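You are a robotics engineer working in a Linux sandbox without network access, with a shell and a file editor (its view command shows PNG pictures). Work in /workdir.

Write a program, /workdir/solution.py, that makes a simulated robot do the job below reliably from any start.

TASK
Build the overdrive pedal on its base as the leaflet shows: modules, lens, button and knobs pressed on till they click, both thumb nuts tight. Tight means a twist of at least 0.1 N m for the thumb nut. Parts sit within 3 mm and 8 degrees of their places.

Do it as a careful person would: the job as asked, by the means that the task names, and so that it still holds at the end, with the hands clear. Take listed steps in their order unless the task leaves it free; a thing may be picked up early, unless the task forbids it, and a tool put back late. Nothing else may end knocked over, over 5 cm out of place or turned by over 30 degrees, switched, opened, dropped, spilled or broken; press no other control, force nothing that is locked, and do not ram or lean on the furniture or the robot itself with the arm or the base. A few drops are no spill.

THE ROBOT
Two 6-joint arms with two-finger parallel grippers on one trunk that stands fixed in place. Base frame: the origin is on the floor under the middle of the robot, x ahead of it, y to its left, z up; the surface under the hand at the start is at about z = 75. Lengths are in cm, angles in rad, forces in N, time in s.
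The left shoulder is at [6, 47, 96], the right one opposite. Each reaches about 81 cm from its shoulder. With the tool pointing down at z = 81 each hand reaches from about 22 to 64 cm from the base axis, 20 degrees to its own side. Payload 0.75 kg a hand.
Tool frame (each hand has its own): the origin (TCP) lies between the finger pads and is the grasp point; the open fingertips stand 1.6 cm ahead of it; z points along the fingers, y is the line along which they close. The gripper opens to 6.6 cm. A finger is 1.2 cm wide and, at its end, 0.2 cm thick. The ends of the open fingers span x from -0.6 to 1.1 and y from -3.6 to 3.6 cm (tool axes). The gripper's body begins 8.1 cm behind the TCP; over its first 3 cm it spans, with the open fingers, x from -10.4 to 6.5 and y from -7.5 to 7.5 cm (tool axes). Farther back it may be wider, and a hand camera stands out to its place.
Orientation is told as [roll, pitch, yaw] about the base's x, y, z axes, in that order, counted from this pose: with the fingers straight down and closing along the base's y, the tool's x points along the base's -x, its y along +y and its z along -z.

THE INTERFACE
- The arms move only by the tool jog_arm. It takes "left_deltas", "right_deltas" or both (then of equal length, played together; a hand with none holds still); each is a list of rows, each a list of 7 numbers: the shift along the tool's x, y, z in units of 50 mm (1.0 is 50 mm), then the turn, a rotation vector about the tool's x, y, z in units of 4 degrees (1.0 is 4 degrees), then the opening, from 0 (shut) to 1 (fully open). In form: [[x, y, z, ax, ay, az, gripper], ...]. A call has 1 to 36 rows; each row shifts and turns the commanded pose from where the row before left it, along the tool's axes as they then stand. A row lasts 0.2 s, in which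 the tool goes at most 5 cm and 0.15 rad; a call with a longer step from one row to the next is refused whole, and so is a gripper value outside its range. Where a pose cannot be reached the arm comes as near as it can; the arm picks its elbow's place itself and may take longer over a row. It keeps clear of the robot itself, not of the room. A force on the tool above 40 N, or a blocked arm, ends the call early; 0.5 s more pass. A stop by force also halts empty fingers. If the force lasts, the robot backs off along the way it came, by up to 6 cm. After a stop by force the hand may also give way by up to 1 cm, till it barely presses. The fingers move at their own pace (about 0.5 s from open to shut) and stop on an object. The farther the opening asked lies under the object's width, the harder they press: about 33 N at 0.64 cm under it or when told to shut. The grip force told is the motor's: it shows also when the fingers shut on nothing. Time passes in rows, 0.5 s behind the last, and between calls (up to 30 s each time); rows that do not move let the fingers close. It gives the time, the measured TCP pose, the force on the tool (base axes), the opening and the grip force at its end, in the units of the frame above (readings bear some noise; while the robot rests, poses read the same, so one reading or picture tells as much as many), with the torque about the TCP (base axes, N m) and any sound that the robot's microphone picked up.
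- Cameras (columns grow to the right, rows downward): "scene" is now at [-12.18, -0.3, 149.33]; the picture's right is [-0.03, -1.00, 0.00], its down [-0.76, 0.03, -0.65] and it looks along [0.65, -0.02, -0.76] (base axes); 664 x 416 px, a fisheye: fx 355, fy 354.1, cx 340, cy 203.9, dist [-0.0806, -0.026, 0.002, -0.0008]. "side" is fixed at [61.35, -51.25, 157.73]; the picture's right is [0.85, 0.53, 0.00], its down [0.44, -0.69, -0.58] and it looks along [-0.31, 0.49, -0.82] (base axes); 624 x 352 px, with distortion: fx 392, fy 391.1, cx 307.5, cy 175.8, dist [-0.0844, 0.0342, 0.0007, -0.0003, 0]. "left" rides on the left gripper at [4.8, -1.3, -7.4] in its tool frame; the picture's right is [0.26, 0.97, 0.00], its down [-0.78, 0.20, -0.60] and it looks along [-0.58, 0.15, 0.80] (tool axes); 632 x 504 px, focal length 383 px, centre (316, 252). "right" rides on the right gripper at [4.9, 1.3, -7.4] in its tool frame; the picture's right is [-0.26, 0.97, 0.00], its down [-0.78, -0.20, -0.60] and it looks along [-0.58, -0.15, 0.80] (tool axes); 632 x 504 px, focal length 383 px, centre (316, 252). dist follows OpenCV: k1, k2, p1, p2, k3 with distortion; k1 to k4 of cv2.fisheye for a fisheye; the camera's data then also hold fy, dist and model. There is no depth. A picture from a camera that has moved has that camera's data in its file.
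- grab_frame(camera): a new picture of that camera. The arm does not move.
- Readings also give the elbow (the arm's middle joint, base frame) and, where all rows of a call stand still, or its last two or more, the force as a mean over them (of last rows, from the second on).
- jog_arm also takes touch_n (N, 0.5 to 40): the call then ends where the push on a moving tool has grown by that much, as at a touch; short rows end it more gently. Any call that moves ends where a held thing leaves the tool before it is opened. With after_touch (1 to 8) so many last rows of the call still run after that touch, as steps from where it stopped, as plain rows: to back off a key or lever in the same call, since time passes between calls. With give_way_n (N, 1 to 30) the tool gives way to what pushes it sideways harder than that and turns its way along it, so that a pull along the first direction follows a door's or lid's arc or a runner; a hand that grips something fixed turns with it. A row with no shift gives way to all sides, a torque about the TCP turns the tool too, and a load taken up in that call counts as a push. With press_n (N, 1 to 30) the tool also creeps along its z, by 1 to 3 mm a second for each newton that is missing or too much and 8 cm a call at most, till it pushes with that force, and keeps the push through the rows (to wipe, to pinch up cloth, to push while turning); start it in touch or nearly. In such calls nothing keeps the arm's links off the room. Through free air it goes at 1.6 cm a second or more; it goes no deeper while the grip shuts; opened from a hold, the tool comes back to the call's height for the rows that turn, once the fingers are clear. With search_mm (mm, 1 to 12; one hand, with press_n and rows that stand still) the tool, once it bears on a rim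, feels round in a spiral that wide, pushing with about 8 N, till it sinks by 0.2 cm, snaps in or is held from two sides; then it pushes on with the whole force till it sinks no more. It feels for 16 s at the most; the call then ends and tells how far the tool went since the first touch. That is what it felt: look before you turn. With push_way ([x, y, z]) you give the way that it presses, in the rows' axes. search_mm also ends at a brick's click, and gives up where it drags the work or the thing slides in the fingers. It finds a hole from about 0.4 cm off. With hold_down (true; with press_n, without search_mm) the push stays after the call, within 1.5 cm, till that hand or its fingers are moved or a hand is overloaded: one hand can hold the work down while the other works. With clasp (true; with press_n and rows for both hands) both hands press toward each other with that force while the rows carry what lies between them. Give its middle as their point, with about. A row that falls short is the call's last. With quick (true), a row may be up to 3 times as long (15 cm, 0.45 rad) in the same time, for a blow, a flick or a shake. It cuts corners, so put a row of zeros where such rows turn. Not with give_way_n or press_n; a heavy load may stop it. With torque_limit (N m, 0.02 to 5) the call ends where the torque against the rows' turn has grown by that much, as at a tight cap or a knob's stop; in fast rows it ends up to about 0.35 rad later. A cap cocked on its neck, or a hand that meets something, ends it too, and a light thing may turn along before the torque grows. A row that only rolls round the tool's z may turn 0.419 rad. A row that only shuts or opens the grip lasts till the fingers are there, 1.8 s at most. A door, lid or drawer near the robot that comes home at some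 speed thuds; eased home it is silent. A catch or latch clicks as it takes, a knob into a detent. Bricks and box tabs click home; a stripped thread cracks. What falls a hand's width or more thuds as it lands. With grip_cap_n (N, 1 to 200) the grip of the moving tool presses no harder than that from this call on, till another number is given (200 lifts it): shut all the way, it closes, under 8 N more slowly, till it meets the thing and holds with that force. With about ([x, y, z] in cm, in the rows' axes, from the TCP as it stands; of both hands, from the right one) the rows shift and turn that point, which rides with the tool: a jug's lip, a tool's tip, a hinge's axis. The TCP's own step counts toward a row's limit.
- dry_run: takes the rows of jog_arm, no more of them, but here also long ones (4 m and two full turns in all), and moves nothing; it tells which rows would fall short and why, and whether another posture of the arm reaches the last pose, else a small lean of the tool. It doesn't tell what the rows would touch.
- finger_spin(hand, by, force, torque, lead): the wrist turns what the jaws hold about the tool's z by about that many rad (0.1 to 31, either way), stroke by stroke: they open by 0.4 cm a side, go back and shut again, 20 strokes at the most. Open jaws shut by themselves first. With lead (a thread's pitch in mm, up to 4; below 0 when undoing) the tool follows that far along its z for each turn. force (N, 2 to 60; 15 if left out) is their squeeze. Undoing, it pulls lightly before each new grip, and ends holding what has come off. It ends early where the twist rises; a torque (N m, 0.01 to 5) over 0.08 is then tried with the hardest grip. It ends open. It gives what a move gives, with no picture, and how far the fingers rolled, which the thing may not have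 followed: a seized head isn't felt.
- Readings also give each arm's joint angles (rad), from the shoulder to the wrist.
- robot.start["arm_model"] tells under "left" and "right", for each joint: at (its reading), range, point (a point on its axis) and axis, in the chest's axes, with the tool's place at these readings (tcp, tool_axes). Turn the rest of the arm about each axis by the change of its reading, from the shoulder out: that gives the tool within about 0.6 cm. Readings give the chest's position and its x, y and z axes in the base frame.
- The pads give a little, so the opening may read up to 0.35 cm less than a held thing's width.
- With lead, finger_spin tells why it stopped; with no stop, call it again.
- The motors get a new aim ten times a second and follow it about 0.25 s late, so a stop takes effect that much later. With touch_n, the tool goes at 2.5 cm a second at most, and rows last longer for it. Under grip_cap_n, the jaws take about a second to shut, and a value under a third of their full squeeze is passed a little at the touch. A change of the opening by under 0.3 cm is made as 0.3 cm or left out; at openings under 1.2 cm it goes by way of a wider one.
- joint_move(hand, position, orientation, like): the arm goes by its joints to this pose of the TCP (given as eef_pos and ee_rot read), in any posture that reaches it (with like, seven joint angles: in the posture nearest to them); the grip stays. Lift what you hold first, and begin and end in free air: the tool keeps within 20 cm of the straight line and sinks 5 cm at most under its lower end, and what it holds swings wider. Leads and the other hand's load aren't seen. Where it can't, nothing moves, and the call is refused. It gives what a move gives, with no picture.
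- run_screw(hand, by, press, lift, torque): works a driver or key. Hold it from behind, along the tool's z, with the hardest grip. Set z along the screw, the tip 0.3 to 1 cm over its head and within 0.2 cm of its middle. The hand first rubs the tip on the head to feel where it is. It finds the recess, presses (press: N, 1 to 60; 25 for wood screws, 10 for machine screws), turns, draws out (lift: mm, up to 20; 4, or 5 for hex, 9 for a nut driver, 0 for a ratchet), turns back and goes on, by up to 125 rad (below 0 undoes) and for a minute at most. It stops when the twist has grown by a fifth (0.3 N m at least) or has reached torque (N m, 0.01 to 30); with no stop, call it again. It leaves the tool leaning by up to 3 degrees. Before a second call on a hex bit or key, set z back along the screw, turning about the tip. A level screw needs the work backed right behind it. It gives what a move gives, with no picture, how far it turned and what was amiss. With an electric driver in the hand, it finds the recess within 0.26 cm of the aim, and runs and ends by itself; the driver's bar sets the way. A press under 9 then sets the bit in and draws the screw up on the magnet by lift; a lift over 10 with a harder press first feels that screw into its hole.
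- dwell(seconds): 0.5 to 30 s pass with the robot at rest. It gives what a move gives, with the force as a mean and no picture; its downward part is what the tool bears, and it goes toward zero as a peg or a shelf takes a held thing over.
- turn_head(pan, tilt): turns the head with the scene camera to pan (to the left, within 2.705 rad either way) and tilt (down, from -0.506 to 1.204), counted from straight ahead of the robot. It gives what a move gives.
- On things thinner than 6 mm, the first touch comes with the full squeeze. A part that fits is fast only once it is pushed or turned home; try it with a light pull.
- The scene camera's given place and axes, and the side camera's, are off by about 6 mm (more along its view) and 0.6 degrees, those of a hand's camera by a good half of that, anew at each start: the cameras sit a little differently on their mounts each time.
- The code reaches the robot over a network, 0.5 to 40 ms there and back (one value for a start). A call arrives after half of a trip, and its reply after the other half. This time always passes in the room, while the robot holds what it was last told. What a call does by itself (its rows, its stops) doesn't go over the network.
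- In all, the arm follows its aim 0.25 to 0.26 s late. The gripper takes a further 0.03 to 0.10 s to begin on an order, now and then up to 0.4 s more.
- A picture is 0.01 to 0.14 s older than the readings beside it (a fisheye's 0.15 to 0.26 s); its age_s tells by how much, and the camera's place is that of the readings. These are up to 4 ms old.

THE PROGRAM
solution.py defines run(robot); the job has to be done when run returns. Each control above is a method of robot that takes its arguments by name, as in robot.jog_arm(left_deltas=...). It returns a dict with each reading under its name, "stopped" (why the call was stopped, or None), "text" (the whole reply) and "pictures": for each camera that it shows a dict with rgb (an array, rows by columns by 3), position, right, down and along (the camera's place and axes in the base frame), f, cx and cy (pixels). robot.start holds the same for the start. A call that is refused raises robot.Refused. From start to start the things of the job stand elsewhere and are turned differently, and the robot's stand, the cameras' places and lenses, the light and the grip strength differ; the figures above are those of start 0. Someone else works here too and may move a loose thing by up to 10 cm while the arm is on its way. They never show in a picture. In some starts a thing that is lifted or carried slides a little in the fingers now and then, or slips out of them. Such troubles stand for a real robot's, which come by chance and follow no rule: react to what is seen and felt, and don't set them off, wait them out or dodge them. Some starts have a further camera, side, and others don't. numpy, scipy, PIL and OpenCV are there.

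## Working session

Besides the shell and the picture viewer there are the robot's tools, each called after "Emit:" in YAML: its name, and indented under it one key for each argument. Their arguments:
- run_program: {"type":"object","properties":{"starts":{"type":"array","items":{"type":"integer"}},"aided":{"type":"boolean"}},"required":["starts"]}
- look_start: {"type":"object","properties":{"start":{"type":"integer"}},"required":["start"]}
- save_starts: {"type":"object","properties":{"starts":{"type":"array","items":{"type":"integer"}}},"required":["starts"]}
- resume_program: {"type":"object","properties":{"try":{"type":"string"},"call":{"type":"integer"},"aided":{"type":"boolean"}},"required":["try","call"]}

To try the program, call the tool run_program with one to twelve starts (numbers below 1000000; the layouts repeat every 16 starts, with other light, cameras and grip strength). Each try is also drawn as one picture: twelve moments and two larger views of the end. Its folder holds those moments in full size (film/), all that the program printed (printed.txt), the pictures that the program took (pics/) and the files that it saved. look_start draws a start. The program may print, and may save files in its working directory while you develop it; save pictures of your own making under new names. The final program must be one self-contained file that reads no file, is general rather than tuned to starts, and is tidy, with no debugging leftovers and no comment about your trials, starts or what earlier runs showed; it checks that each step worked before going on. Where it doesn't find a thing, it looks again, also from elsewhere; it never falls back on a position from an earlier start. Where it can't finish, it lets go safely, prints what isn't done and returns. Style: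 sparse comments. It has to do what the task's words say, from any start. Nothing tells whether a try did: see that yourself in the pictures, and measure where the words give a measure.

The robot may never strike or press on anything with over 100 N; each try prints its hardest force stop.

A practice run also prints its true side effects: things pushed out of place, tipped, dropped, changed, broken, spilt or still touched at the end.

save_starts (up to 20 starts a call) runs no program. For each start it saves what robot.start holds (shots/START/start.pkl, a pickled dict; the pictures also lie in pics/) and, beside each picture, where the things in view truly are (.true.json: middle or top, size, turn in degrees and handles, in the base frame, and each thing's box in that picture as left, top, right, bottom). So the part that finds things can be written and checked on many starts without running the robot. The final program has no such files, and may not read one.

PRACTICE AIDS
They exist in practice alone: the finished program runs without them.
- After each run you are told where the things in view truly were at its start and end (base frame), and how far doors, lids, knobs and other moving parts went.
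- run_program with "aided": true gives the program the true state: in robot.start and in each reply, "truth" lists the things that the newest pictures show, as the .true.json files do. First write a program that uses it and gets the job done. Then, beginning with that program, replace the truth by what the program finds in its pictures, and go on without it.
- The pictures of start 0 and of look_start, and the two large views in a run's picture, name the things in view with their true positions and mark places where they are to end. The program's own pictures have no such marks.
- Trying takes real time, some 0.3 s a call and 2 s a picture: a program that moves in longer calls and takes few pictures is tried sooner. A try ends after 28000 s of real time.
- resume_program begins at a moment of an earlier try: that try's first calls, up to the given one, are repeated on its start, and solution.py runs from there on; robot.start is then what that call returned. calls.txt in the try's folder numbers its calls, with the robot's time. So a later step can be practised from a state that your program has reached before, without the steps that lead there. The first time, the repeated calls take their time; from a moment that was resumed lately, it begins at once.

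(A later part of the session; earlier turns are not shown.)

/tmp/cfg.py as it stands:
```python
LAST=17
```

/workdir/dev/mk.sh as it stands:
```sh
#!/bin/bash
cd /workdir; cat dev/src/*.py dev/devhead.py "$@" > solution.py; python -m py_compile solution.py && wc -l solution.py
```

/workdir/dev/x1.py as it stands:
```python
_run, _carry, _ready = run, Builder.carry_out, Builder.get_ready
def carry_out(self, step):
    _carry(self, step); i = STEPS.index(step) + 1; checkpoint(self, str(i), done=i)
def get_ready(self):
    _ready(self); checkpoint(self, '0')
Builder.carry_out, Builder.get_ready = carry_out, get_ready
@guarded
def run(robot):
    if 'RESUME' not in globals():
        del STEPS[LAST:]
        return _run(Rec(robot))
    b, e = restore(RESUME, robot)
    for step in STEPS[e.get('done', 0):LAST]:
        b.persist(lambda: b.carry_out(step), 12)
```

```bash
cd /workdir; wc -l dev/src/*.py dev/devhead.py dev/x1.py; cat dev/go.sh
```

```text
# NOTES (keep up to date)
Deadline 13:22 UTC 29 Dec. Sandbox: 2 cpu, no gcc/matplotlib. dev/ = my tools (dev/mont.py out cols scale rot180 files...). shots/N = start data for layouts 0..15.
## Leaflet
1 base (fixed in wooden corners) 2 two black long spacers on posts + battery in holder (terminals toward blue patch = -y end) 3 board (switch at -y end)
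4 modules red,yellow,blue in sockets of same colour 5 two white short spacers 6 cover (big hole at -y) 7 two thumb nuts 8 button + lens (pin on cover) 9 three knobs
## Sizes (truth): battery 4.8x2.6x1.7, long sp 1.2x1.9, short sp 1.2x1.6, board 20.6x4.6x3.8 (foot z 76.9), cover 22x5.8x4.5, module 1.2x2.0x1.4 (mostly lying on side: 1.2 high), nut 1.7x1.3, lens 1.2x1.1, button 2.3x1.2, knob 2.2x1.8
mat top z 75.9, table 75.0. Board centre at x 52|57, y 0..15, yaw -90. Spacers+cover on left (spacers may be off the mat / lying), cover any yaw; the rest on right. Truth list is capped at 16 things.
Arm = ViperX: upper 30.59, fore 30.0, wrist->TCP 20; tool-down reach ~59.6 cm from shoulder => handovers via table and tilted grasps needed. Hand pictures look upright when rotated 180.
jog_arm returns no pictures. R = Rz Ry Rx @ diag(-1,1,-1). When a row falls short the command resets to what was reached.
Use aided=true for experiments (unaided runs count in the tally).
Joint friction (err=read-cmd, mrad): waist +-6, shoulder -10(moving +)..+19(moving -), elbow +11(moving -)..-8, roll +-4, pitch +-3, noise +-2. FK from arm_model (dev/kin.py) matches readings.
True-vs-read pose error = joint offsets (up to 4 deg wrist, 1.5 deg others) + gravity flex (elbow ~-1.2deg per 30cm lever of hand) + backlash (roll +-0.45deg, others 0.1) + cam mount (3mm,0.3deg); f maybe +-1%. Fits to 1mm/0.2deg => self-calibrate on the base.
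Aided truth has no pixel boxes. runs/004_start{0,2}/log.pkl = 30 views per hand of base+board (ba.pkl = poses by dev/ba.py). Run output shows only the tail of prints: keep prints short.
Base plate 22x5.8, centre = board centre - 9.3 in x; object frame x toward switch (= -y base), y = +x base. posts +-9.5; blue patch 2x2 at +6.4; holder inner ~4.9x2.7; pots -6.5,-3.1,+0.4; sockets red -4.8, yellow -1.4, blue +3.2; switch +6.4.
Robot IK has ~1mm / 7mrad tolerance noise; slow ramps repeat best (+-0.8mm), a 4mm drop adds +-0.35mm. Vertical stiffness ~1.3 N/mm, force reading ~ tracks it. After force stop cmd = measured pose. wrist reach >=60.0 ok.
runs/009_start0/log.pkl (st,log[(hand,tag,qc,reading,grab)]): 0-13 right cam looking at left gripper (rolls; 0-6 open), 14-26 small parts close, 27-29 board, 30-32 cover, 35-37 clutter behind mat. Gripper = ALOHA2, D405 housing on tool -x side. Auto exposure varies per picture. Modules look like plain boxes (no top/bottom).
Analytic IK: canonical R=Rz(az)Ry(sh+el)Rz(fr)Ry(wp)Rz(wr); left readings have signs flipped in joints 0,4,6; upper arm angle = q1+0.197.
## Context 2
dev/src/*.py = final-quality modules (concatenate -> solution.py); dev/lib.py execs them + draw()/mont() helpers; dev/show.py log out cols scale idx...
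Finger inner faces recede ~4.5 deg toward the root: a held part >=1.2 wide is still visible through the slit from the own camera. Idle hand can act as "watcher" (board, cover).
## Context 8
036: 19,24,28 ok; 20 (spacer against mat edge), 22 (route margin), 23 (bad first anchor) fixed. New lazy-DP planner (first_move), table stages, run()/persist() written. dev/off.py (ck(run,n) offline), dev/t_lay.py seed jitter layouts.. (kinematic dry run), dev/t_acq.py.
037 (aided, 10 parallel ok, 270 MB each): 22,23,27,29,30,31,37 built; 20 (cover: bench dragged, clutter pushed), 25 (no grip blue module), 26 (short spacer, base lifted) failed.
   229 dev/src/a_geom.py
   156 dev/src/b_parts.py
   292 dev/src/c_vision.py
   266 dev/src/d_arm.py
   305 dev/src/e_bench.py
   199 dev/src/f_find.py
   158 dev/src/g_plan.py
   125 dev/src/h_work.py
   357 dev/src/i_build.py
    86 dev/devhead.py
    14 dev/x1.py
  2187 total
#!/bin/bash
# go.sh LAST [run ck] [tail]
cd /workdir; echo "LAST=$1" > /tmp/cfg.py
if [ -n "$2" ]; then d=$(ls -d runs/$2* | tail -1); echo "RESUME='/workdir/$d/ck_$3.pkl'" >> /tmp/cfg.py; grep "CHECKPOINT $3 " $d/log.txt; echo $d; fi
dev/mk.sh /tmp/cfg.py ${4:-dev/x1.py}
```

```bash
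cd /workdir; cat dev/src/a_geom.py dev/src/b_parts.py dev/src/d_arm.py
```

```text
"""Builds the overdrive pedal. Lengths are in cm, angles in rad; poses are 4x4 matrices in the robot's base frame."""
import itertools

import cv2
import numpy as np
from scipy.spatial import ConvexHull

DEG = np.pi / 180
X, Y, Z = np.eye(3)
inv = np.linalg.inv
norm = np.linalg.norm
PAINTS = ["metal", "black", "white", "cream", "chrome", "wood", "brass", "yellow", "orange", "red", "green", "blue", "navy"]


# ---------------------------------------------------------------- geometry

def unit(v):
    return v / (norm(v, axis=-1, keepdims=True) + 1e-12)


def wrap(angle, period=2 * np.pi):
    return (angle + period / 2) % period - period / 2


def shift(*p):
    T = np.eye(4)
    T[:3, 3] = p
    return T


def turn(v):
    T = np.eye(4)
    T[:3, :3] = cv2.Rodrigues(np.asarray(v, float))[0]
    return T


def twist(x):
    T = turn(x[3:])
    T[:3, 3] = x[:3]
    return T


def untwist(T):
    v = np.array([T[2, 1] - T[1, 2], T[0, 2] - T[2, 0], T[1, 0] - T[0, 1]]) / 2
    sin, cos = norm(v), (T[0, 0] + T[1, 1] + T[2, 2] - 1) / 2
    if sin < 1e-4 and cos < 0:
        return np.r_[T[:3, 3], cv2.Rodrigues(T[:3, :3].copy())[0].ravel()]
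    return np.r_[T[:3, 3], v * (np.arctan2(sin, cos) / sin if sin > 1e-9 else 1)]


def nudge(T, x):
    """Shifts a pose and turns it about its own origin, both along the outer axes."""
    out = turn(x[3:]) @ T
    out[:3, 3] = T[:3, 3] + x[:3]
    return out


def gap(A, B):
    """The nudge that takes A to B."""
    return np.r_[B[:3, 3] - A[:3, 3], untwist(B @ inv(A))[3:]]


def apply(T, points):
    return points @ T[:3, :3].T + T[:3, 3]


def axes_pose(position, axes):
    u, _, v = np.linalg.svd(np.array(axes, float).T)
    T = shift(*position)
    T[:3, :3] = u @ v
    return T


def lean(T):
    return np.arccos(np.clip(T[2, 2], -1, 1))


def heading(T):
    return np.arctan2(T[1, 0], T[0, 0])


def slope(function, x, step=1e-5):
    y = function(x)
    return y, np.stack([(function(x + step * e) - y) / step for e in np.eye(len(x))], -1)


class Shape:
    """A union of convex solids, with points along the edges that a camera can see."""

    def __init__(self, paint, step=0.12):
        self.step, self.paint = step, PAINTS.index(paint)
        self.corners, self.faces, self.paints, self.tubes, self.rows = [], [], [], [], []
        self.packed = None

    def painted(self, paint):
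        self.paint = PAINTS.index(paint)
        return self

    def _solid(self, corners):
        hull = ConvexHull(corners)
        _, first = np.unique(hull.equations.round(4) + 0.0, axis=0, return_index=True)
        self.corners.append(corners)
        self.faces.append(hull.equations[first])
        self.paints.append(self.paint)
        return hull

    def _edge(self, points, along, n1, n2, bevel, weight):
        row = np.zeros((len(points), 15))
        row[:, :3], row[:, 3:6], row[:, 6:9], row[:, 9:12] = points, along, n1, n2
        row[:, 12:] = bevel, weight, self.paint
        self.rows.append(row)

    def _spaced(self, length):
        n = int(length / self.step + 0.637)
        return (np.arange(n)[:, None] + 0.5) / max(n, 1)

    def block(self, corners, bevel=0.0, weight=1.0):
        corners = np.array(corners, float)
        hull = self._solid(corners)
        for i, near in enumerate(hull.neighbors):
            for j in near[near > i]:
                n1, n2 = hull.equations[i, :3], hull.equations[j, :3]
                if n1 @ n2 < 0.995:
                    a, b = corners[np.intersect1d(hull.simplices[i], hull.simplices[j])]
                    self._edge(a + self._spaced(norm(b - a)) * (b - a), unit(b - a), n1, n2, bevel, weight)
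        return self

    def box(self, xs, ys, zs, bevel=0.0, weight=1.0):
        return self.block(list(itertools.product(xs, ys, zs)), bevel, weight)

    def _circle(self, radius):
        a = np.arange(max(12, int(2 * np.pi * radius / min(self.step, 0.15) / 4 + 0.637) * 4))
        a = (a + 0.5) * 2 * np.pi / len(a)
        return np.c_[np.cos(a), np.sin(a), 0 * a], np.c_[-np.sin(a), np.cos(a), 0 * a]

    def lathe(self, x, y, profile, bevel=0.0, weight=1.0):
        """A convex solid of revolution; the profile lists (radius, z) from the bottom up."""
        a = np.arange(12) * np.pi / 6
        self._solid(np.array([[x + r * np.cos(b), y + r * np.sin(b), z] for r, z in profile for b in a]))
        normals = [(0, -1)] + [unit(np.array([z1 - z0, r0 - r1]))
                               for (r0, z0), (r1, z1) in zip(profile, profile[1:])] + [(0, 1)]
        for (r, z), below, above in zip(profile, normals, normals[1:]):
            out, along = self._circle(r)
            self._edge(out * r + (x, y, z), along, out * below[0] + Z * below[1], out * above[0] + Z * above[1],
                       bevel, weight)
        for (r0, z0), (r1, z1) in zip(profile, profile[1:]):
            self.tubes.append((x, y, r0, z0, r1, z1, weight, self.paint))
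        return self

    def hole(self, x, y, z, radius, up=1):
        out, along = self._circle(radius)
        self._edge(out * radius + (x, y, z), along, Z * up, Z * up, 0, 1)
        return self

    def print(self, z, outline, weight=1.0):
        points = np.array([(x, y, z) for x, y in outline])
            self._edge(a + self._spaced(norm(b - a)) * (b - a), unit(b - a), Z, Z, 0, weight)
        return self

    def pack(self):
        if self.packed is None:
            self.packed = np.vstack(self.rows)
            self.points = np.vstack([self.packed[:, :3]] + [
                [(x, y, z0)] + self._spaced(z1 - z0) * (0, 0, z1 - z0) + r * min(r0, r1)
                for x, y, r0, z0, r1, z1, _, _ in self.tubes for r in (X, Y, -X, -Y)])
            self.low = np.array([c.min(0) for c in self.corners])
            self.high = np.array([c.max(0) for c in self.corners])
            self.middle = (self.low.min(0) + self.high.max(0)) / 2
            self.radius = max(norm(c - self.middle, axis=1).max() for c in self.corners)
        return self

    def outline(self, eye):
        """Edge points, their directions, outward directions (zero for creases), weights and paints, as seen from eye."""
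        E = self.pack().packed
        P, along, n1, n2, bevel = E[:, :3], E[:, 3:6], E[:, 6:9], E[:, 9:12], E[:, 12:13]
        ray = unit(eye - P)
        f1, f2 = (n1 * ray).sum(1), (n2 * ray).sum(1)
        rim = (f1 > 0.01) != (f2 > 0.01)
        middle = unit(n1 + n2)
        across = unit(np.cross(along, ray))
        across *= np.sign((across * middle).sum(1))[:, None]
        out = np.where(rim[:, None], across, middle)
        P = P + bevel * (out - (n1 + n2) / (1 + (n1 * n2).sum(1))[:, None])
        sharp = np.where((n1 * n2).sum(1) > 0.999, 1, np.where(bevel[:, 0] > 0.015, 0.15, 0.4))
        weight = E[:, 13] * (np.maximum(f1, f2) > 0.01) * np.where(rim, 1, sharp)
        parts = [(P, along, out * rim[:, None], weight, E[:, 14])]
        for x, y, r0, z0, r1, z1, w, paint in self.tubes:
            t = self._spaced(z1 - z0)
            away = eye - (x, y, z0)
            cos = (r0 + (r1 - r0) / (z1 - z0) * away[2]) / (np.hypot(*away[:2]) + 1e-9)
            for side in (-1, 1):
                a = np.arctan2(away[1], away[0]) + side * np.arccos(np.clip(cos, -1, 1))
                radial = np.array([np.cos(a), np.sin(a), 0])
                line = radial * (r1 - r0) + Z * (z1 - z0)
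                parts.append((radial * r0 + (x, y, z0) + t * line, 0 * t + unit(line), 0 * t + radial,
                              0 * t[:, 0] + w * (abs(cos) < 0.97), 0 * t[:, 0] + paint))
        return [np.concatenate(p) for p in zip(*parts)]

    def hides(self, eye, points, grow=0.0, spare=0.1):
        """Which points lie behind this shape, as seen from eye."""
        self.pack()
        hidden = np.zeros(len(points), bool)
        length = norm(points - eye, axis=1)
        ray = (points - eye) / length[:, None]
        for faces, low, high in zip(self.faces, self.low, self.high):
            centre = (low + high) / 2 - eye
            near = np.flatnonzero(centre @ centre - (ray @ centre) ** 2 < (norm(high - low) / 2 + grow) ** 2)
            if len(near):
                rate = ray[near] @ faces[:, :3].T + 1e-12
                t = (grow - faces[:, 3] - faces[:, :3] @ eye) / rate
                enter = np.where(rate < 0, t, 0).max(1)
                leave = np.where(rate > 0, t, np.inf).min(1)
                hidden[near] |= np.maximum(enter, 0) + 0.02 < np.minimum(leave, length[near] - spare)
        return hidden

    def distance(self, points, limit=2.0):
        """A lower bound of the least distance from the points to this shape; below zero inside."""
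        self.pack()
        points = points[((points > self.low.min(0) - limit) & (points < self.high.max(0) + limit)).all(1)]
        for faces, low, high in zip(self.faces, self.low, self.high):
            if not len(points):
                break
            outside = norm(np.maximum(np.maximum(low - points, points - high), 0), axis=1)
            near = outside < max(limit, 1e-6)
            if near.any():
                d = (points[near] @ faces[:, :3].T + faces[:, 3]).max(1)
                limit = min(limit, np.where(d > 0, np.maximum(d, outside[near]), d).min())
        return limit


# ---------------------------------------------------------------- the kit, as the leaflet shows it
# The pedal's frame: origin on the middle of the base plate's top, x toward the foot switch.

MAT = -0.5
TABLE = MAT - 0.9
POSTS, POST_TOP = (-9.5, 9.5), 5.2
POTS = (-6.4, -3.0, 0.4)
SOCKETS = {"red": -4.7, "yellow": -1.3, "blue": 3.2}
SWITCH, LAMP = 6.4, 3.4
BOARD_Z, COVER_TOP = 1.9, 3.96
TIP, PAD = 1.62, 0.36        # the fingertip's end and the finger's middle line, in the tool's frame


def both(a, b):
    return [(a, b), (-b, -a)]


def with_nest(s):
    s.painted("wood")
    for end, arm in zip(both(11.06, 11.855), both(8.5, 11.06)):
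        s.box(end, (-3.755, 3.755), (MAT, -0.115), 0.03)
        for ys in both(2.96, 3.755):
            s.box(arm, ys, (MAT, -0.115), 0.03)
    return s


def plate_shape():
    s = Shape("metal", 0.25).box((-10.99, 10.99), (-2.88, 2.88), (MAT - 0.03, -0.02), 0.1, 0.4)
    for x in POSTS:
        s.lathe(x, 0, [(0.25, 0), (0.25, POST_TOP - 0.14), (0.15, POST_TOP)], weight=1.5)
    s.painted("blue").box((5.4, 7.4), (-1, 1), (0, 0.01), weight=1.5).painted("black")
    for end, arm in zip(both(2.5, 2.8), both(1.21, 2.5)):
        s.box(end, (-1.68, 1.68), (0, 0.54), 0.06)
        for ys in both(1.38, 1.68):
            s.box(arm, ys, (0, 0.54), 0.06)
    return s


def board_shape():
    s = Shape("green", 0.2).box((-10.3, 10.3), (-2.29, 2.29), (0, 0.16), 0.02)
    for x in POSTS:
        s.hole(x, 0, 0.16, 0.3).hole(x, 0, 0, 0.3, -1)
    s.painted("metal")
    for x in POTS:
        s.lathe(x, 0, [(0.8, 0.16), (0.8, 0.96)], 0.04, 0.6).lathe(x, 0, [(0.3, 0.96), (0.3, 3.27), (0.2, 3.37)])
    s.lathe(SWITCH, 0, [(0.58, 1.56), (0.58, 2.86), (0.47, 2.98)]).lathe(SWITCH, 0, [(0.45, 2.98), (0.45, 3.68), (0.35, 3.78)])
    s.painted("blue").box((SWITCH - 0.9, SWITCH + 0.9), (-0.9, 0.9), (0.16, 1.56), 0.04)
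    for paint, x in SOCKETS.items():
        s.painted(paint)
        for xs, ys in zip(both(0.64, 0.84), both(1.05, 1.245)):
            s.box(np.add(xs, x), (-1.245, 1.245), (0.16, 0.46), 0.02).box((x - 0.64, x + 0.64), ys, (0.16, 0.46), 0.02)
    return s


def cover_shape():
    s = Shape("orange", 0.2).box((-11, 11), (-2.9, 2.9), (0, COVER_TOP), 0.005)
    for x, r in [(x, 0.325) for x in POSTS] + [(x, 0.405) for x in POTS] + [(SWITCH, 0.68)]:
        s.hole(x, 0, COVER_TOP, r)
    return s.painted("white").lathe(LAMP, 0, [(0.25, COVER_TOP), (0.25, 4.47), (0.15, 4.57)], weight=2)


def spacer_shape(paint, h):
    return Shape(paint).lathe(0, 0, [(0.605, -h / 2), (0.605, h / 2)], 0.03).hole(0, 0, h / 2, 0.28).hole(0, 0, -h / 2, 0.28, -1)


def battery_shape():
    s = Shape("navy").box((-2.4, 2.1), (-1.3, 1.3), (-0.85, 0.85), 0.12).painted("metal")
    s.print(0.85, [(-0.14, 0.58), (0.12, 0.58), (0.4, -0.28), (0.69, 0.58), (0.95, 0.58), (0.53, -0.6), (0.27, -0.6), (-0.14, 0.58)], 2)
    s.print(0.85, [(-1.45, -0.42), (-1.07, -0.62), (-0.75, -0.45), (-0.63, 0), (-0.73, 0.45), (-1.08, 0.61), (-1.42, 0.48),
                   (-1.52, 0.2), (-1.42, -0.1)], 2)
    return s.box((2.1, 2.4), (0.3, 0.95), (-0.32, 0.32), 0.2, 0.3).box((2.1, 2.4), (-0.95, -0.3), (-0.32, 0.32), 0.2, 0.3)


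def finger_shape(side):
    """The tapering end of a finger; its origin is on the tool's z, moved out by half the opening."""
    s = Shape("black", 0.15).block([(x, side * y, z) for xs, ys, z in
                                    [((-0.14, 0.86), (0, 0.16), 1.62), ((-1.38, 1.6), (0.324, 1.727), -2.03)]
                                    for x in xs for y in ys])
    s.rows = [row for row in s.rows if len(row) and row[:, 2].max() > -1.9]
    return s


def palm_shape(side):
    cube = np.array(list(itertools.product((-1, 1), repeat=3)))
    s = Shape("black", 0.7).box((-3.4, 2.8), (-7.5, 7.5), (-10.7, -8.1)).box((-3.6, 3.2), (-3.2, 3.2), (-21, -10.7))
    s.block(apply(shift(-8.75, 0, -11.5) @ turn(Y * 25 * DEG), cube * (2.2, 2.3, 1.3)))
    s.box((-7, -3.4), (-2, 2), (-14, -11))
    return s.block(apply(shift(5.3, -1.3 * side, -8.05) @ turn(-Y * 36 * DEG), cube * (1.0, 1.15, 0.95)))


PLATE, NEST, BASE = plate_shape(), with_nest(Shape("wood", 0.25)), with_nest(plate_shape())
RAILS = Shape("wood").box((-7.4, -6.6), (-2.8, 2.8), (-1, 0), 0.03).box((6.6, 7.4), (-2.8, 2.8), (-1, 0), 0.03)
FINGERS = {side: finger_shape(side) for side in (1, -1)}
KNUCKLES = {side: Shape("black", 0.5).block([(x, side * y, z) for xs, ys, z in [
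    ((-1.38, 1.6), (0.32, 1.73), -2.03), ((-2.3, 2.86), (0.55, 3.0), -4.53), ((-2.9, 3.1), (0.62, 3.0), -5.93),
    ((-3.2, 2.1), (0.8, 3.0), -8.1)] for x in xs for y in ys]) for side in (1, -1)}
PALMS = {side: palm_shape(side) for side in (1, -1)}
TRUNK = Shape("black", 500).box((-40, 12), (-60, 60), (-40, -12.6))     # from between the shoulders
PEG = Shape("wood").lathe(0, 0, [(0.25, -0.3), (0.25, 0.3)], 0.03)
SHAPES = {
    "board": board_shape(),
    "cover": cover_shape(),
    "battery": battery_shape(),
    "long spacer": spacer_shape("black", 1.9),
    "short spacer": spacer_shape("white", 1.58),
    "nut": Shape("brass").lathe(0, 0, [(0.62, -0.65), (0.62, -0.25)], weight=0.5)
    .lathe(0, 0, [(0.845, -0.25), (0.845, 0.65)], 0.03).hole(0, 0, 0.65, 0.28).hole(0, 0, -0.65, 0.28, -1),
    "lens": Shape("green").lathe(0, 0, [(0.6, -0.54), (0.6, 0.26), (0.4, 0.53)]).hole(0, 0, -0.54, 0.24, -1),
    "button": Shape("chrome").lathe(0, 0, [(1.15, -0.6), (1.15, 0.45), (1.02, 0.6)]).hole(0, 0, -0.6, 0.45, -1),
    "knob": Shape("cream").lathe(0, 0, [(1.11, -0.9), (1.11, -0.66)], 0.05)
    .lathe(0, 0, [(0.845, -0.66), (0.845, 0.75), (0.735, 0.88)]).hole(0, 0, -0.9, 0.3, -1),
    **{paint + " module": Shape(paint).box((-0.6, 0.6), (-1, 1), (-0.7, 0.7), 0.08) for paint in SOCKETS},
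}


class Kind:
< truncated lines 348-373 >
...,
    Kind("battery", 1, sum((grips(2.6, 0.2, x - 0.15, 2, cost=2 * abs(x)) for x in (0, -1.2, 1.2)), [])
         + grips(1.7, 0, -0.15, 2, ON_END, 2), rim=0.5),
    Kind("knob", 3, grips(1.68, 0.1), rim=0.4, spins=24),
    Kind("button", 1, grips(2.3), spins=24),
    Kind("nut", 2, grips(1.67, 0.2), rim=0.3, spins=24),
    Kind("lens", 1, grips(1.2), spins=24),
    *(Kind(paint + " module", 1, grips(2.0) + grips(1.2, frame=ACROSS, cost=1) + grips(1.4, frame=ON_END, cost=1), 0.5, 2, True)
      for paint in SOCKETS),
    Kind("long spacer", 2, grips(1.2) + grips(1.9, frame=ON_END, cost=3), spins=24, flips=True),
    Kind("short spacer", 2, grips(1.2) + grips(1.58, frame=ON_END, cost=3), spins=24, flips=True)]}
for shape in (PLATE, NEST, BASE, RAILS, PEG, TRUNK, *FINGERS.values(), *KNUCKLES.values(), *PALMS.values()):
    shape.pack()


# ---------------------------------------------------------------- the arms

class Trouble(Exception):
    """A step did not go as planned."""


class Lost(Trouble):
    """A part is not where it was thought to be."""

    def __init__(self, thing):
        super().__init__(f"the {thing.kind} went missing")
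        self.thing = thing


def hand_pose(yaw, pitch=0.0):
    """Fingers down, the camera looking toward yaw; pitch swings the fingers that way."""
    return turn(Z * yaw) @ turn(Y * (np.pi - pitch))


class Arm:
    JOINTS = [0, 1, 3, 4, 5, 6]
    FRICTION = np.array([4.4, 11.5, 6.5, 2, 2, 3]) * 1e-3     # how far a joint trails its aim
    SAG = np.array([0, -7, -4.3, 0, 0, 0]) * 1e-3
    STIFFNESS = np.array([44, 182, 220, 28, 80, 10]) * 100   # N cm per rad
    PLAY = np.array([1, 1, 1, 1.5, 2, 7]) * 1e-3
    WOBBLE = np.array([1, 1, 1.5, 1.5, 2, 3]) * 1e-3         # what the calibration cannot foresee
    # errors: joint offsets, bending under weight, play in the gears, the shoulder's and the flange's pose
    USUAL = np.r_[np.zeros(6), 0, -0.008, -0.017, 0, -0.008, 0, -PLAY * (0.8, 0.5, 0.5, 0.5, 0.8, 0.9), np.zeros(12)]
    SPREAD = np.r_[0.02, 0.025, 0.03, 0.045, 0.045, 0.06, 1e-4, 0.008, 0.01, 0.012, 0.012, 0.01, PLAY * 0.5,
                   0.15, 0.15, 0.15, 0.006, 0.006, 0.002, 0.15, 0.1, 0.2, 0.005, 0.005, 0.005]

    def __init__(self, robot, name):
        self.robot, self.name, self.side = robot, name, 1 if name == "left" else -1
        model, start = robot.start["arm_model"][name], robot.start
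        chest = axes_pose(start["chest position"], start["chest axes"])
        self.at, self.range = (np.array(model[key])[self.JOINTS] for key in ("at", "range"))
        self.pivots = apply(chest, np.array(model["point"])[self.JOINTS])
        self.axes = unit(np.array(model["axis"])[self.JOINTS] @ chest[:3, :3].T)
        self.flange = chest @ axes_pose(model["tcp"], model["tool_axes"])
        self.shoulder = self.pivots[1]
        self.upper, self.fore, self.reach = norm(np.diff(np.vstack([self.pivots[[1, 2, 4]], self.flange[:3, 3]]), axis=0), axis=1)
        self.zero = 0
        self.zero = self.at - self.rough_joints(self.flange)
        self.errors, self.slack, self.trim = self.USUAL.copy(), np.zeros(6), np.eye(4)
        self.q, self.opening, self.held, self.hold, self.clasp = self.at, 6.6, None, None, 0
        self.read(start)
        self.lag, self.friction, self.gain = self.SAG, self.FRICTION, 0.7
        self.aim, self.anchored, self.clicked = self.q + self.lag, False, False
        picture = start["pictures"][name]
        self.mount = inv(self.chain(self.q)[0]) @ axes_pose(picture["position"], [picture[k] for k in ("right", "down", "along")])
        self.balance = np.array([-0.12, -0.13])

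    def chain(self, q):
        """The tool's pose as the motors tell it, and each joint's axis and a point on it."""
        T, axes, pivots = np.eye(4), np.empty((6, 3)), np.empty((6, 3))
        for i, (axis, pivot, angle) in enumerate(zip(self.axes, self.pivots, q - self.at)):
            axes[i], pivots[i] = T[:3, :3] @ axis, T[:3, :3] @ pivot + T[:3, 3]
            step = turn(axis * angle)
            step[:3, 3] = pivot - step[:3, :3] @ pivot
            T = T @ step
        return T @ self.flange, axes, pivots

    def tool(self, q=None, slack=None, errors=None):
        """Where the tool truly is."""
        q, slack = (self.q if q is None else q), (self.slack if slack is None else slack)
        e = self.errors if errors is None else errors
        T, axes, pivots = self.chain(q)
        arm = apply(T, np.array([-1.5, 0, -10])) - pivots
        lever = (axes[:, 0] * arm[:, 1] - axes[:, 1] * arm[:, 0]) / 30
        T = self.chain(q + e[:6] + e[6:12] * lever + e[12:18] * slack)[0]
        T = shift(*self.shoulder) @ twist(e[18:24]) @ shift(*-self.shoulder) @ T @ twist(e[24:])
        return self.trim @ T if errors is None else T

    def wrist(self, T):
        return T[..., :3, 3] - self.reach * T[..., :3, 2] - self.shoulder

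    def stretch(self, T):
        return norm(self.wrist(T))

    def rough_joints(self, T):
        wrist = self.wrist(T)
        d, a, b = np.clip(norm(wrist), 5, self.upper + self.fore - 0.01), self.upper, self.fore
        waist = np.arctan2(wrist[1], wrist[0])
        shoulder = np.arccos(wrist[2] / norm(wrist)) - np.arccos((a * a + d * d - b * b) / (2 * a * d))
        elbow = np.pi - np.arccos((a * a + b * b - d * d) / (2 * a * b))
        M = (turn(Z * waist) @ turn(Y * (shoulder + elbow))).T @ T
        roll, spin = np.arctan2(M[1, 2], M[0, 2]), np.arctan2(M[2, 1], -M[2, 0])
        return np.array([-self.side * waist, shoulder, elbow, -self.side * roll, lean(M), -self.side * spin]) + self.zero

    def reaches(self, T, stretch=58.8, spare=0.1):
        q = self.rough_joints(T) - self.errors[:6]
        return (24 < self.stretch(T) < stretch and q[4] > 0.3 and abs(q[3]) < 1.7
                and (q > self.range[:, 0] + spare).all() and (q < self.range[:, 1] - spare).all())

    def refine(self, T, q, pose_of):
        for _ in range(8):
            here, axes, pivots = self.chain(q)
            miss = gap(pose_of(q), T)
            J = np.vstack([np.cross(axes, here[:3, 3] - pivots).T, axes.T * 20])
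            q = q + np.linalg.solve(J.T @ J + 1e-3 * np.eye(6), J.T @ (miss * (1, 1, 1, 20, 20, 20)))
            if norm(miss) < 1e-3:
                break
        return q

    def joints(self, T, slack=None):
        T = shift(*unit(self.wrist(T)) * min(60 - self.stretch(T), 0)) @ T
        return self.refine(T, self.rough_joints(T) - self.errors[:6], lambda q: self.tool(q, slack))

    def read(self, reply):
        roll, pitch, yaw = reply[self.name + "_ee_rot"]
        T = shift(*reply[self.name + "_eef_pos"]) @ turn(Z * yaw) @ turn(Y * pitch) @ turn(X * roll) @ turn(Y * np.pi)
        q = np.array(reply[self.name + "_joint angles"])[self.JOINTS]
        self.q = (q + self.refine(T, q, lambda q: self.chain(q)[0])) / 2
        self.reply, self.width = reply, reply[self.name + "_grip_width"]
        self.force, self.torque = np.array(reply[self.name + "_wrist_force"]), np.array(reply[self.name + "_ft_torque"])
        if self.held:
            self.held.pose = self.tool() @ self.hold

    def play(self, rows, aim, **options):
        """Plays rows that lead to this aim; tells whether the arm was stopped on the way."""
        rows = [[*map(float, row / np.repeat((5, 4 * DEG), 3)), float(np.clip(self.opening / 6.6, 0, 1))] for row in rows]
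        self.read(self.robot.jog_arm(**{self.name + "_deltas": rows}, **options))
        text, self.aim = self.reply["text"], aim
        self.clicked |= "snap" in text or "click" in text
        stopped = bool(self.reply["stopped"]) or "out of reach" in text or abs(aim - self.q).max() > 0.25
        if stopped:
            self.aim, self.lag, self.gain = self.q, self.SAG, 0.7
        if self.held and self.width < self.clasp - 0.35:
            thing, self.held = self.held, None
            raise Lost(thing)
        return stopped

    def send(self, aims, **options):
        knots, aims = [self.aim] + list(aims), []
        for a, b in zip(knots, knots[1:]):
            step = gap(self.chain(a)[0], self.chain(b)[0])
            aims += list(np.linspace(a, b, int(max(norm(step[:3]) / 4.5, norm(step[3:]) / 0.135)) + 2)[1:])
        poses = [self.chain(q)[0] for q in [self.aim] + aims]
        rows = [untwist(inv(A) @ B) for A, B in zip(poses, poses[1:])]
        return any(self.play(rows[i:i + 36], aims[i:i + 36][-1], **options) for i in range(0, len(rows), 36))

    def follow(self, path, pace=3.5, free=True, **options):
        """Goes through these joint angles, with the aim ahead by what friction takes, and eases out at the end."""
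        knots, steps = [self.q] + list(path), []
        for a, b in zip(knots, knots[1:]):
            poses = [self.chain(a + (b - a) * t)[0] for t in np.linspace(0, 1, 7)]
            moves = np.array([gap(A, B) for A, B in zip(poses, poses[1:])])
            n = int(6 * max(norm(moves[:, :3], axis=1).max() / pace, norm(moves[:, 3:], axis=1).max() / min(0.11, pace / 4))) + 1
            steps += [a + (b - a) * (i + 1) / n for i in range(n)]
        last = ([self.q] + steps)[-2]
        steps[-1:] = [last + (steps[-1] - last) * t for t in (0.55, 0.85, 1, 1)]
        start, before, aims, slack = self.q, self.q, [], self.slack
        side = np.clip((self.aim - self.q - self.lag) / self.friction, -1, 1) * (abs(steps[-1] - start) > 5e-4)
        for q in steps:
            side = np.clip(side + (q - before) / 5e-4, -1, 1)
            slack = np.clip(slack + (q - before) / self.PLAY, -1, 1)
            aims.append(q + self.lag + side * self.friction)
            before = q
        stopped = self.send(aims, **options)
        self.slack = slack if len(path) > 1 or abs(self.q - start).max() > 0.1 else np.clip(self.slack + (self.q - start) / self.PLAY, -1, 1)
        if free and not stopped:
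            short = np.clip(steps[-1] - self.q, -0.04 * self.gain, 0.04 * self.gain) * (abs(side) == 1)
            MOVES.append((self.name, start, steps[-1], self.q, self.aim, side, len(steps), self.force, self.reply[self.name + "_ft_torque"]))
            self.lag = np.clip(self.lag + self.gain * short, self.SAG - 0.03, self.SAG + 0.03)
            if self.gain == 0.2:
                self.friction = np.clip(self.friction + 0.06 * short * side, 0.5 * self.FRICTION, 1.6 * self.FRICTION)
            self.gain = max(self.gain / (1 + 0.6 * self.gain), 0.2)
        return stopped

    def line(self, T, pace=3.5, **options):
        here = self.tool()
        way = gap(here, T)
        n = int(max(norm(way[:3]) / 1.5, norm(way[3:]) / 0.1)) + 1
        return self.follow([self.joints(nudge(here, way * (i + 1) / n)) for i in range(n)], pace, **options)

    def settle(self, T, close=0.05, tries=6):
        """Creeps up on a pose till the readings agree with it."""
        for _ in range(tries):
            miss = gap(self.tool(), T)
            if norm(miss[:3] * (1, 1, 0.5)) < close and norm(miss[3:]) < close * 0.25:
                break
            goal = self.joints(T)
            self.follow([self.joints(T, np.clip(self.slack + (goal - self.q) / self.PLAY, -1, 1))])

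    def roll(self, angle, pace, **options):
        """Turns the last joint alone."""
        n, last = int(abs(angle) / pace) + 1, np.eye(6)[5]
        return self.play([last * angle / n] * n, self.aim - self.side * angle * last, **options)

    def relax(self):
        """Takes the strain off the joints, so that they stay where they are."""
        self.send([self.q + self.lag])

    def grip(self, opening, **options):
        self.opening = opening
        self.send([self.q + self.lag] * 2, **options)

    def push(self, forces, **options):
        """Presses straight down where the tool is, with one force for each row."""
        T, axes, pivots = self.chain(self.q)
        levers = -np.cross(axes, apply(T, np.array([PAD, 0, TIP])) - pivots)[:, 2]
        return self.send([self.q + self.lag + levers * force / self.STIFFNESS for force in forces], **options)

    def pieces(self, T, width):
        """The gripper's shapes and their poses."""
        return [(PALMS[self.side], T)] + [(shapes[s], T @ shift(0, s * width / 2, 0))
                                          for s in (1, -1) for shapes in (FINGERS, KNUCKLES)]

    def bones(self, q):
        pivots = self.chain(q)[2]
        return np.vstack([np.linspace(pivots[1], pivots[2], 7), np.linspace(pivots[2], pivots[4], 9)])


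class Calibration:
    """Finds both arms' errors and the pedal's pose from sightings of the pedal."""

    def __init__(self, arms, pedal):
        self.arms, self.guess, self.sightings = arms, pedal, []
        self.usual = np.r_[Arm.USUAL, Arm.USUAL, np.zeros(4)]
        self.spread = np.r_[Arm.SPREAD, Arm.SPREAD, 3, 3, 0.3, 0.1]
        self.x, self.cov = self.usual.copy(), np.diag(self.spread ** 2)

    def pedal(self, x=None):
        x = (self.x if x is None else x)[-4:]
        return nudge(self.guess, np.r_[x[:3], 0, 0, x[3]])

    def share(self, arm):
        return np.r_[np.arange(30) + 30 * self.arms.index(arm), 60:64]

    def expect(self, arm, q, slack, x):
        return inv(arm.tool(q, slack, x[:30]) @ arm.mount) @ self.pedal(x)

    def linear(self, arm, q, slack):
        x = self.x[self.share(arm)]
        back = inv(self.expect(arm, q, slack, x))
        J = np.zeros((6, len(self.x)))
        J[:, self.share(arm)] = slope(lambda y: untwist(back @ self.expect(arm, q, slack, y)), x)[1]
        wobble = J[:, self.share(arm)[:6]] * Arm.WOBBLE
        return J, wobble @ wobble.T + np.diag([0.03, 0.03, 0.03, 1e-3, 1e-3, 1e-3]) ** 2

    def doubt(self, arm):
        """The covariance of the pedal's pose as this arm's camera will see it now."""
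        J, noise = self.linear(arm, arm.q, arm.slack)
        return noise / 4 if arm.anchored else (J @ self.cov @ J.T + noise) * 2

    def add(self, arm, seen, info):
        error = inv(info / 6 + np.diag(np.repeat((5, 0.3), 3) ** -2.0))
        self.sightings.append([arm, arm.q, arm.slack, seen, error, None])
        for _ in range(3 if len(self.sightings) < 20 else 1):
            H, push = np.diag(self.spread ** -2.0), (self.usual - self.x) / self.spread ** 2
            for sighting in self.sightings:
                arm, q, slack, seen, error, linear = sighting
                if linear is None or len(self.sightings) in (2, 5, 9, 14, 19):
                    sighting[5] = linear = self.linear(arm, q, slack)
                miss = untwist(inv(self.expect(arm, q, slack, self.x[self.share(arm)])) @ seen)
                weight = inv(linear[1] + error)
                if sighting is not self.sightings[-1] or _ or len(self.sightings) >= 20:
                    weight = weight / max(1, miss @ weight @ miss / 15)
                H += linear[0].T @ weight @ linear[0]
                push += linear[0].T @ weight @ miss
            self.cov = inv(H)
            self.x = self.x + self.cov @ push
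        for arm in self.arms:
            arm.errors = self.x[self.share(arm)[:30]]
```

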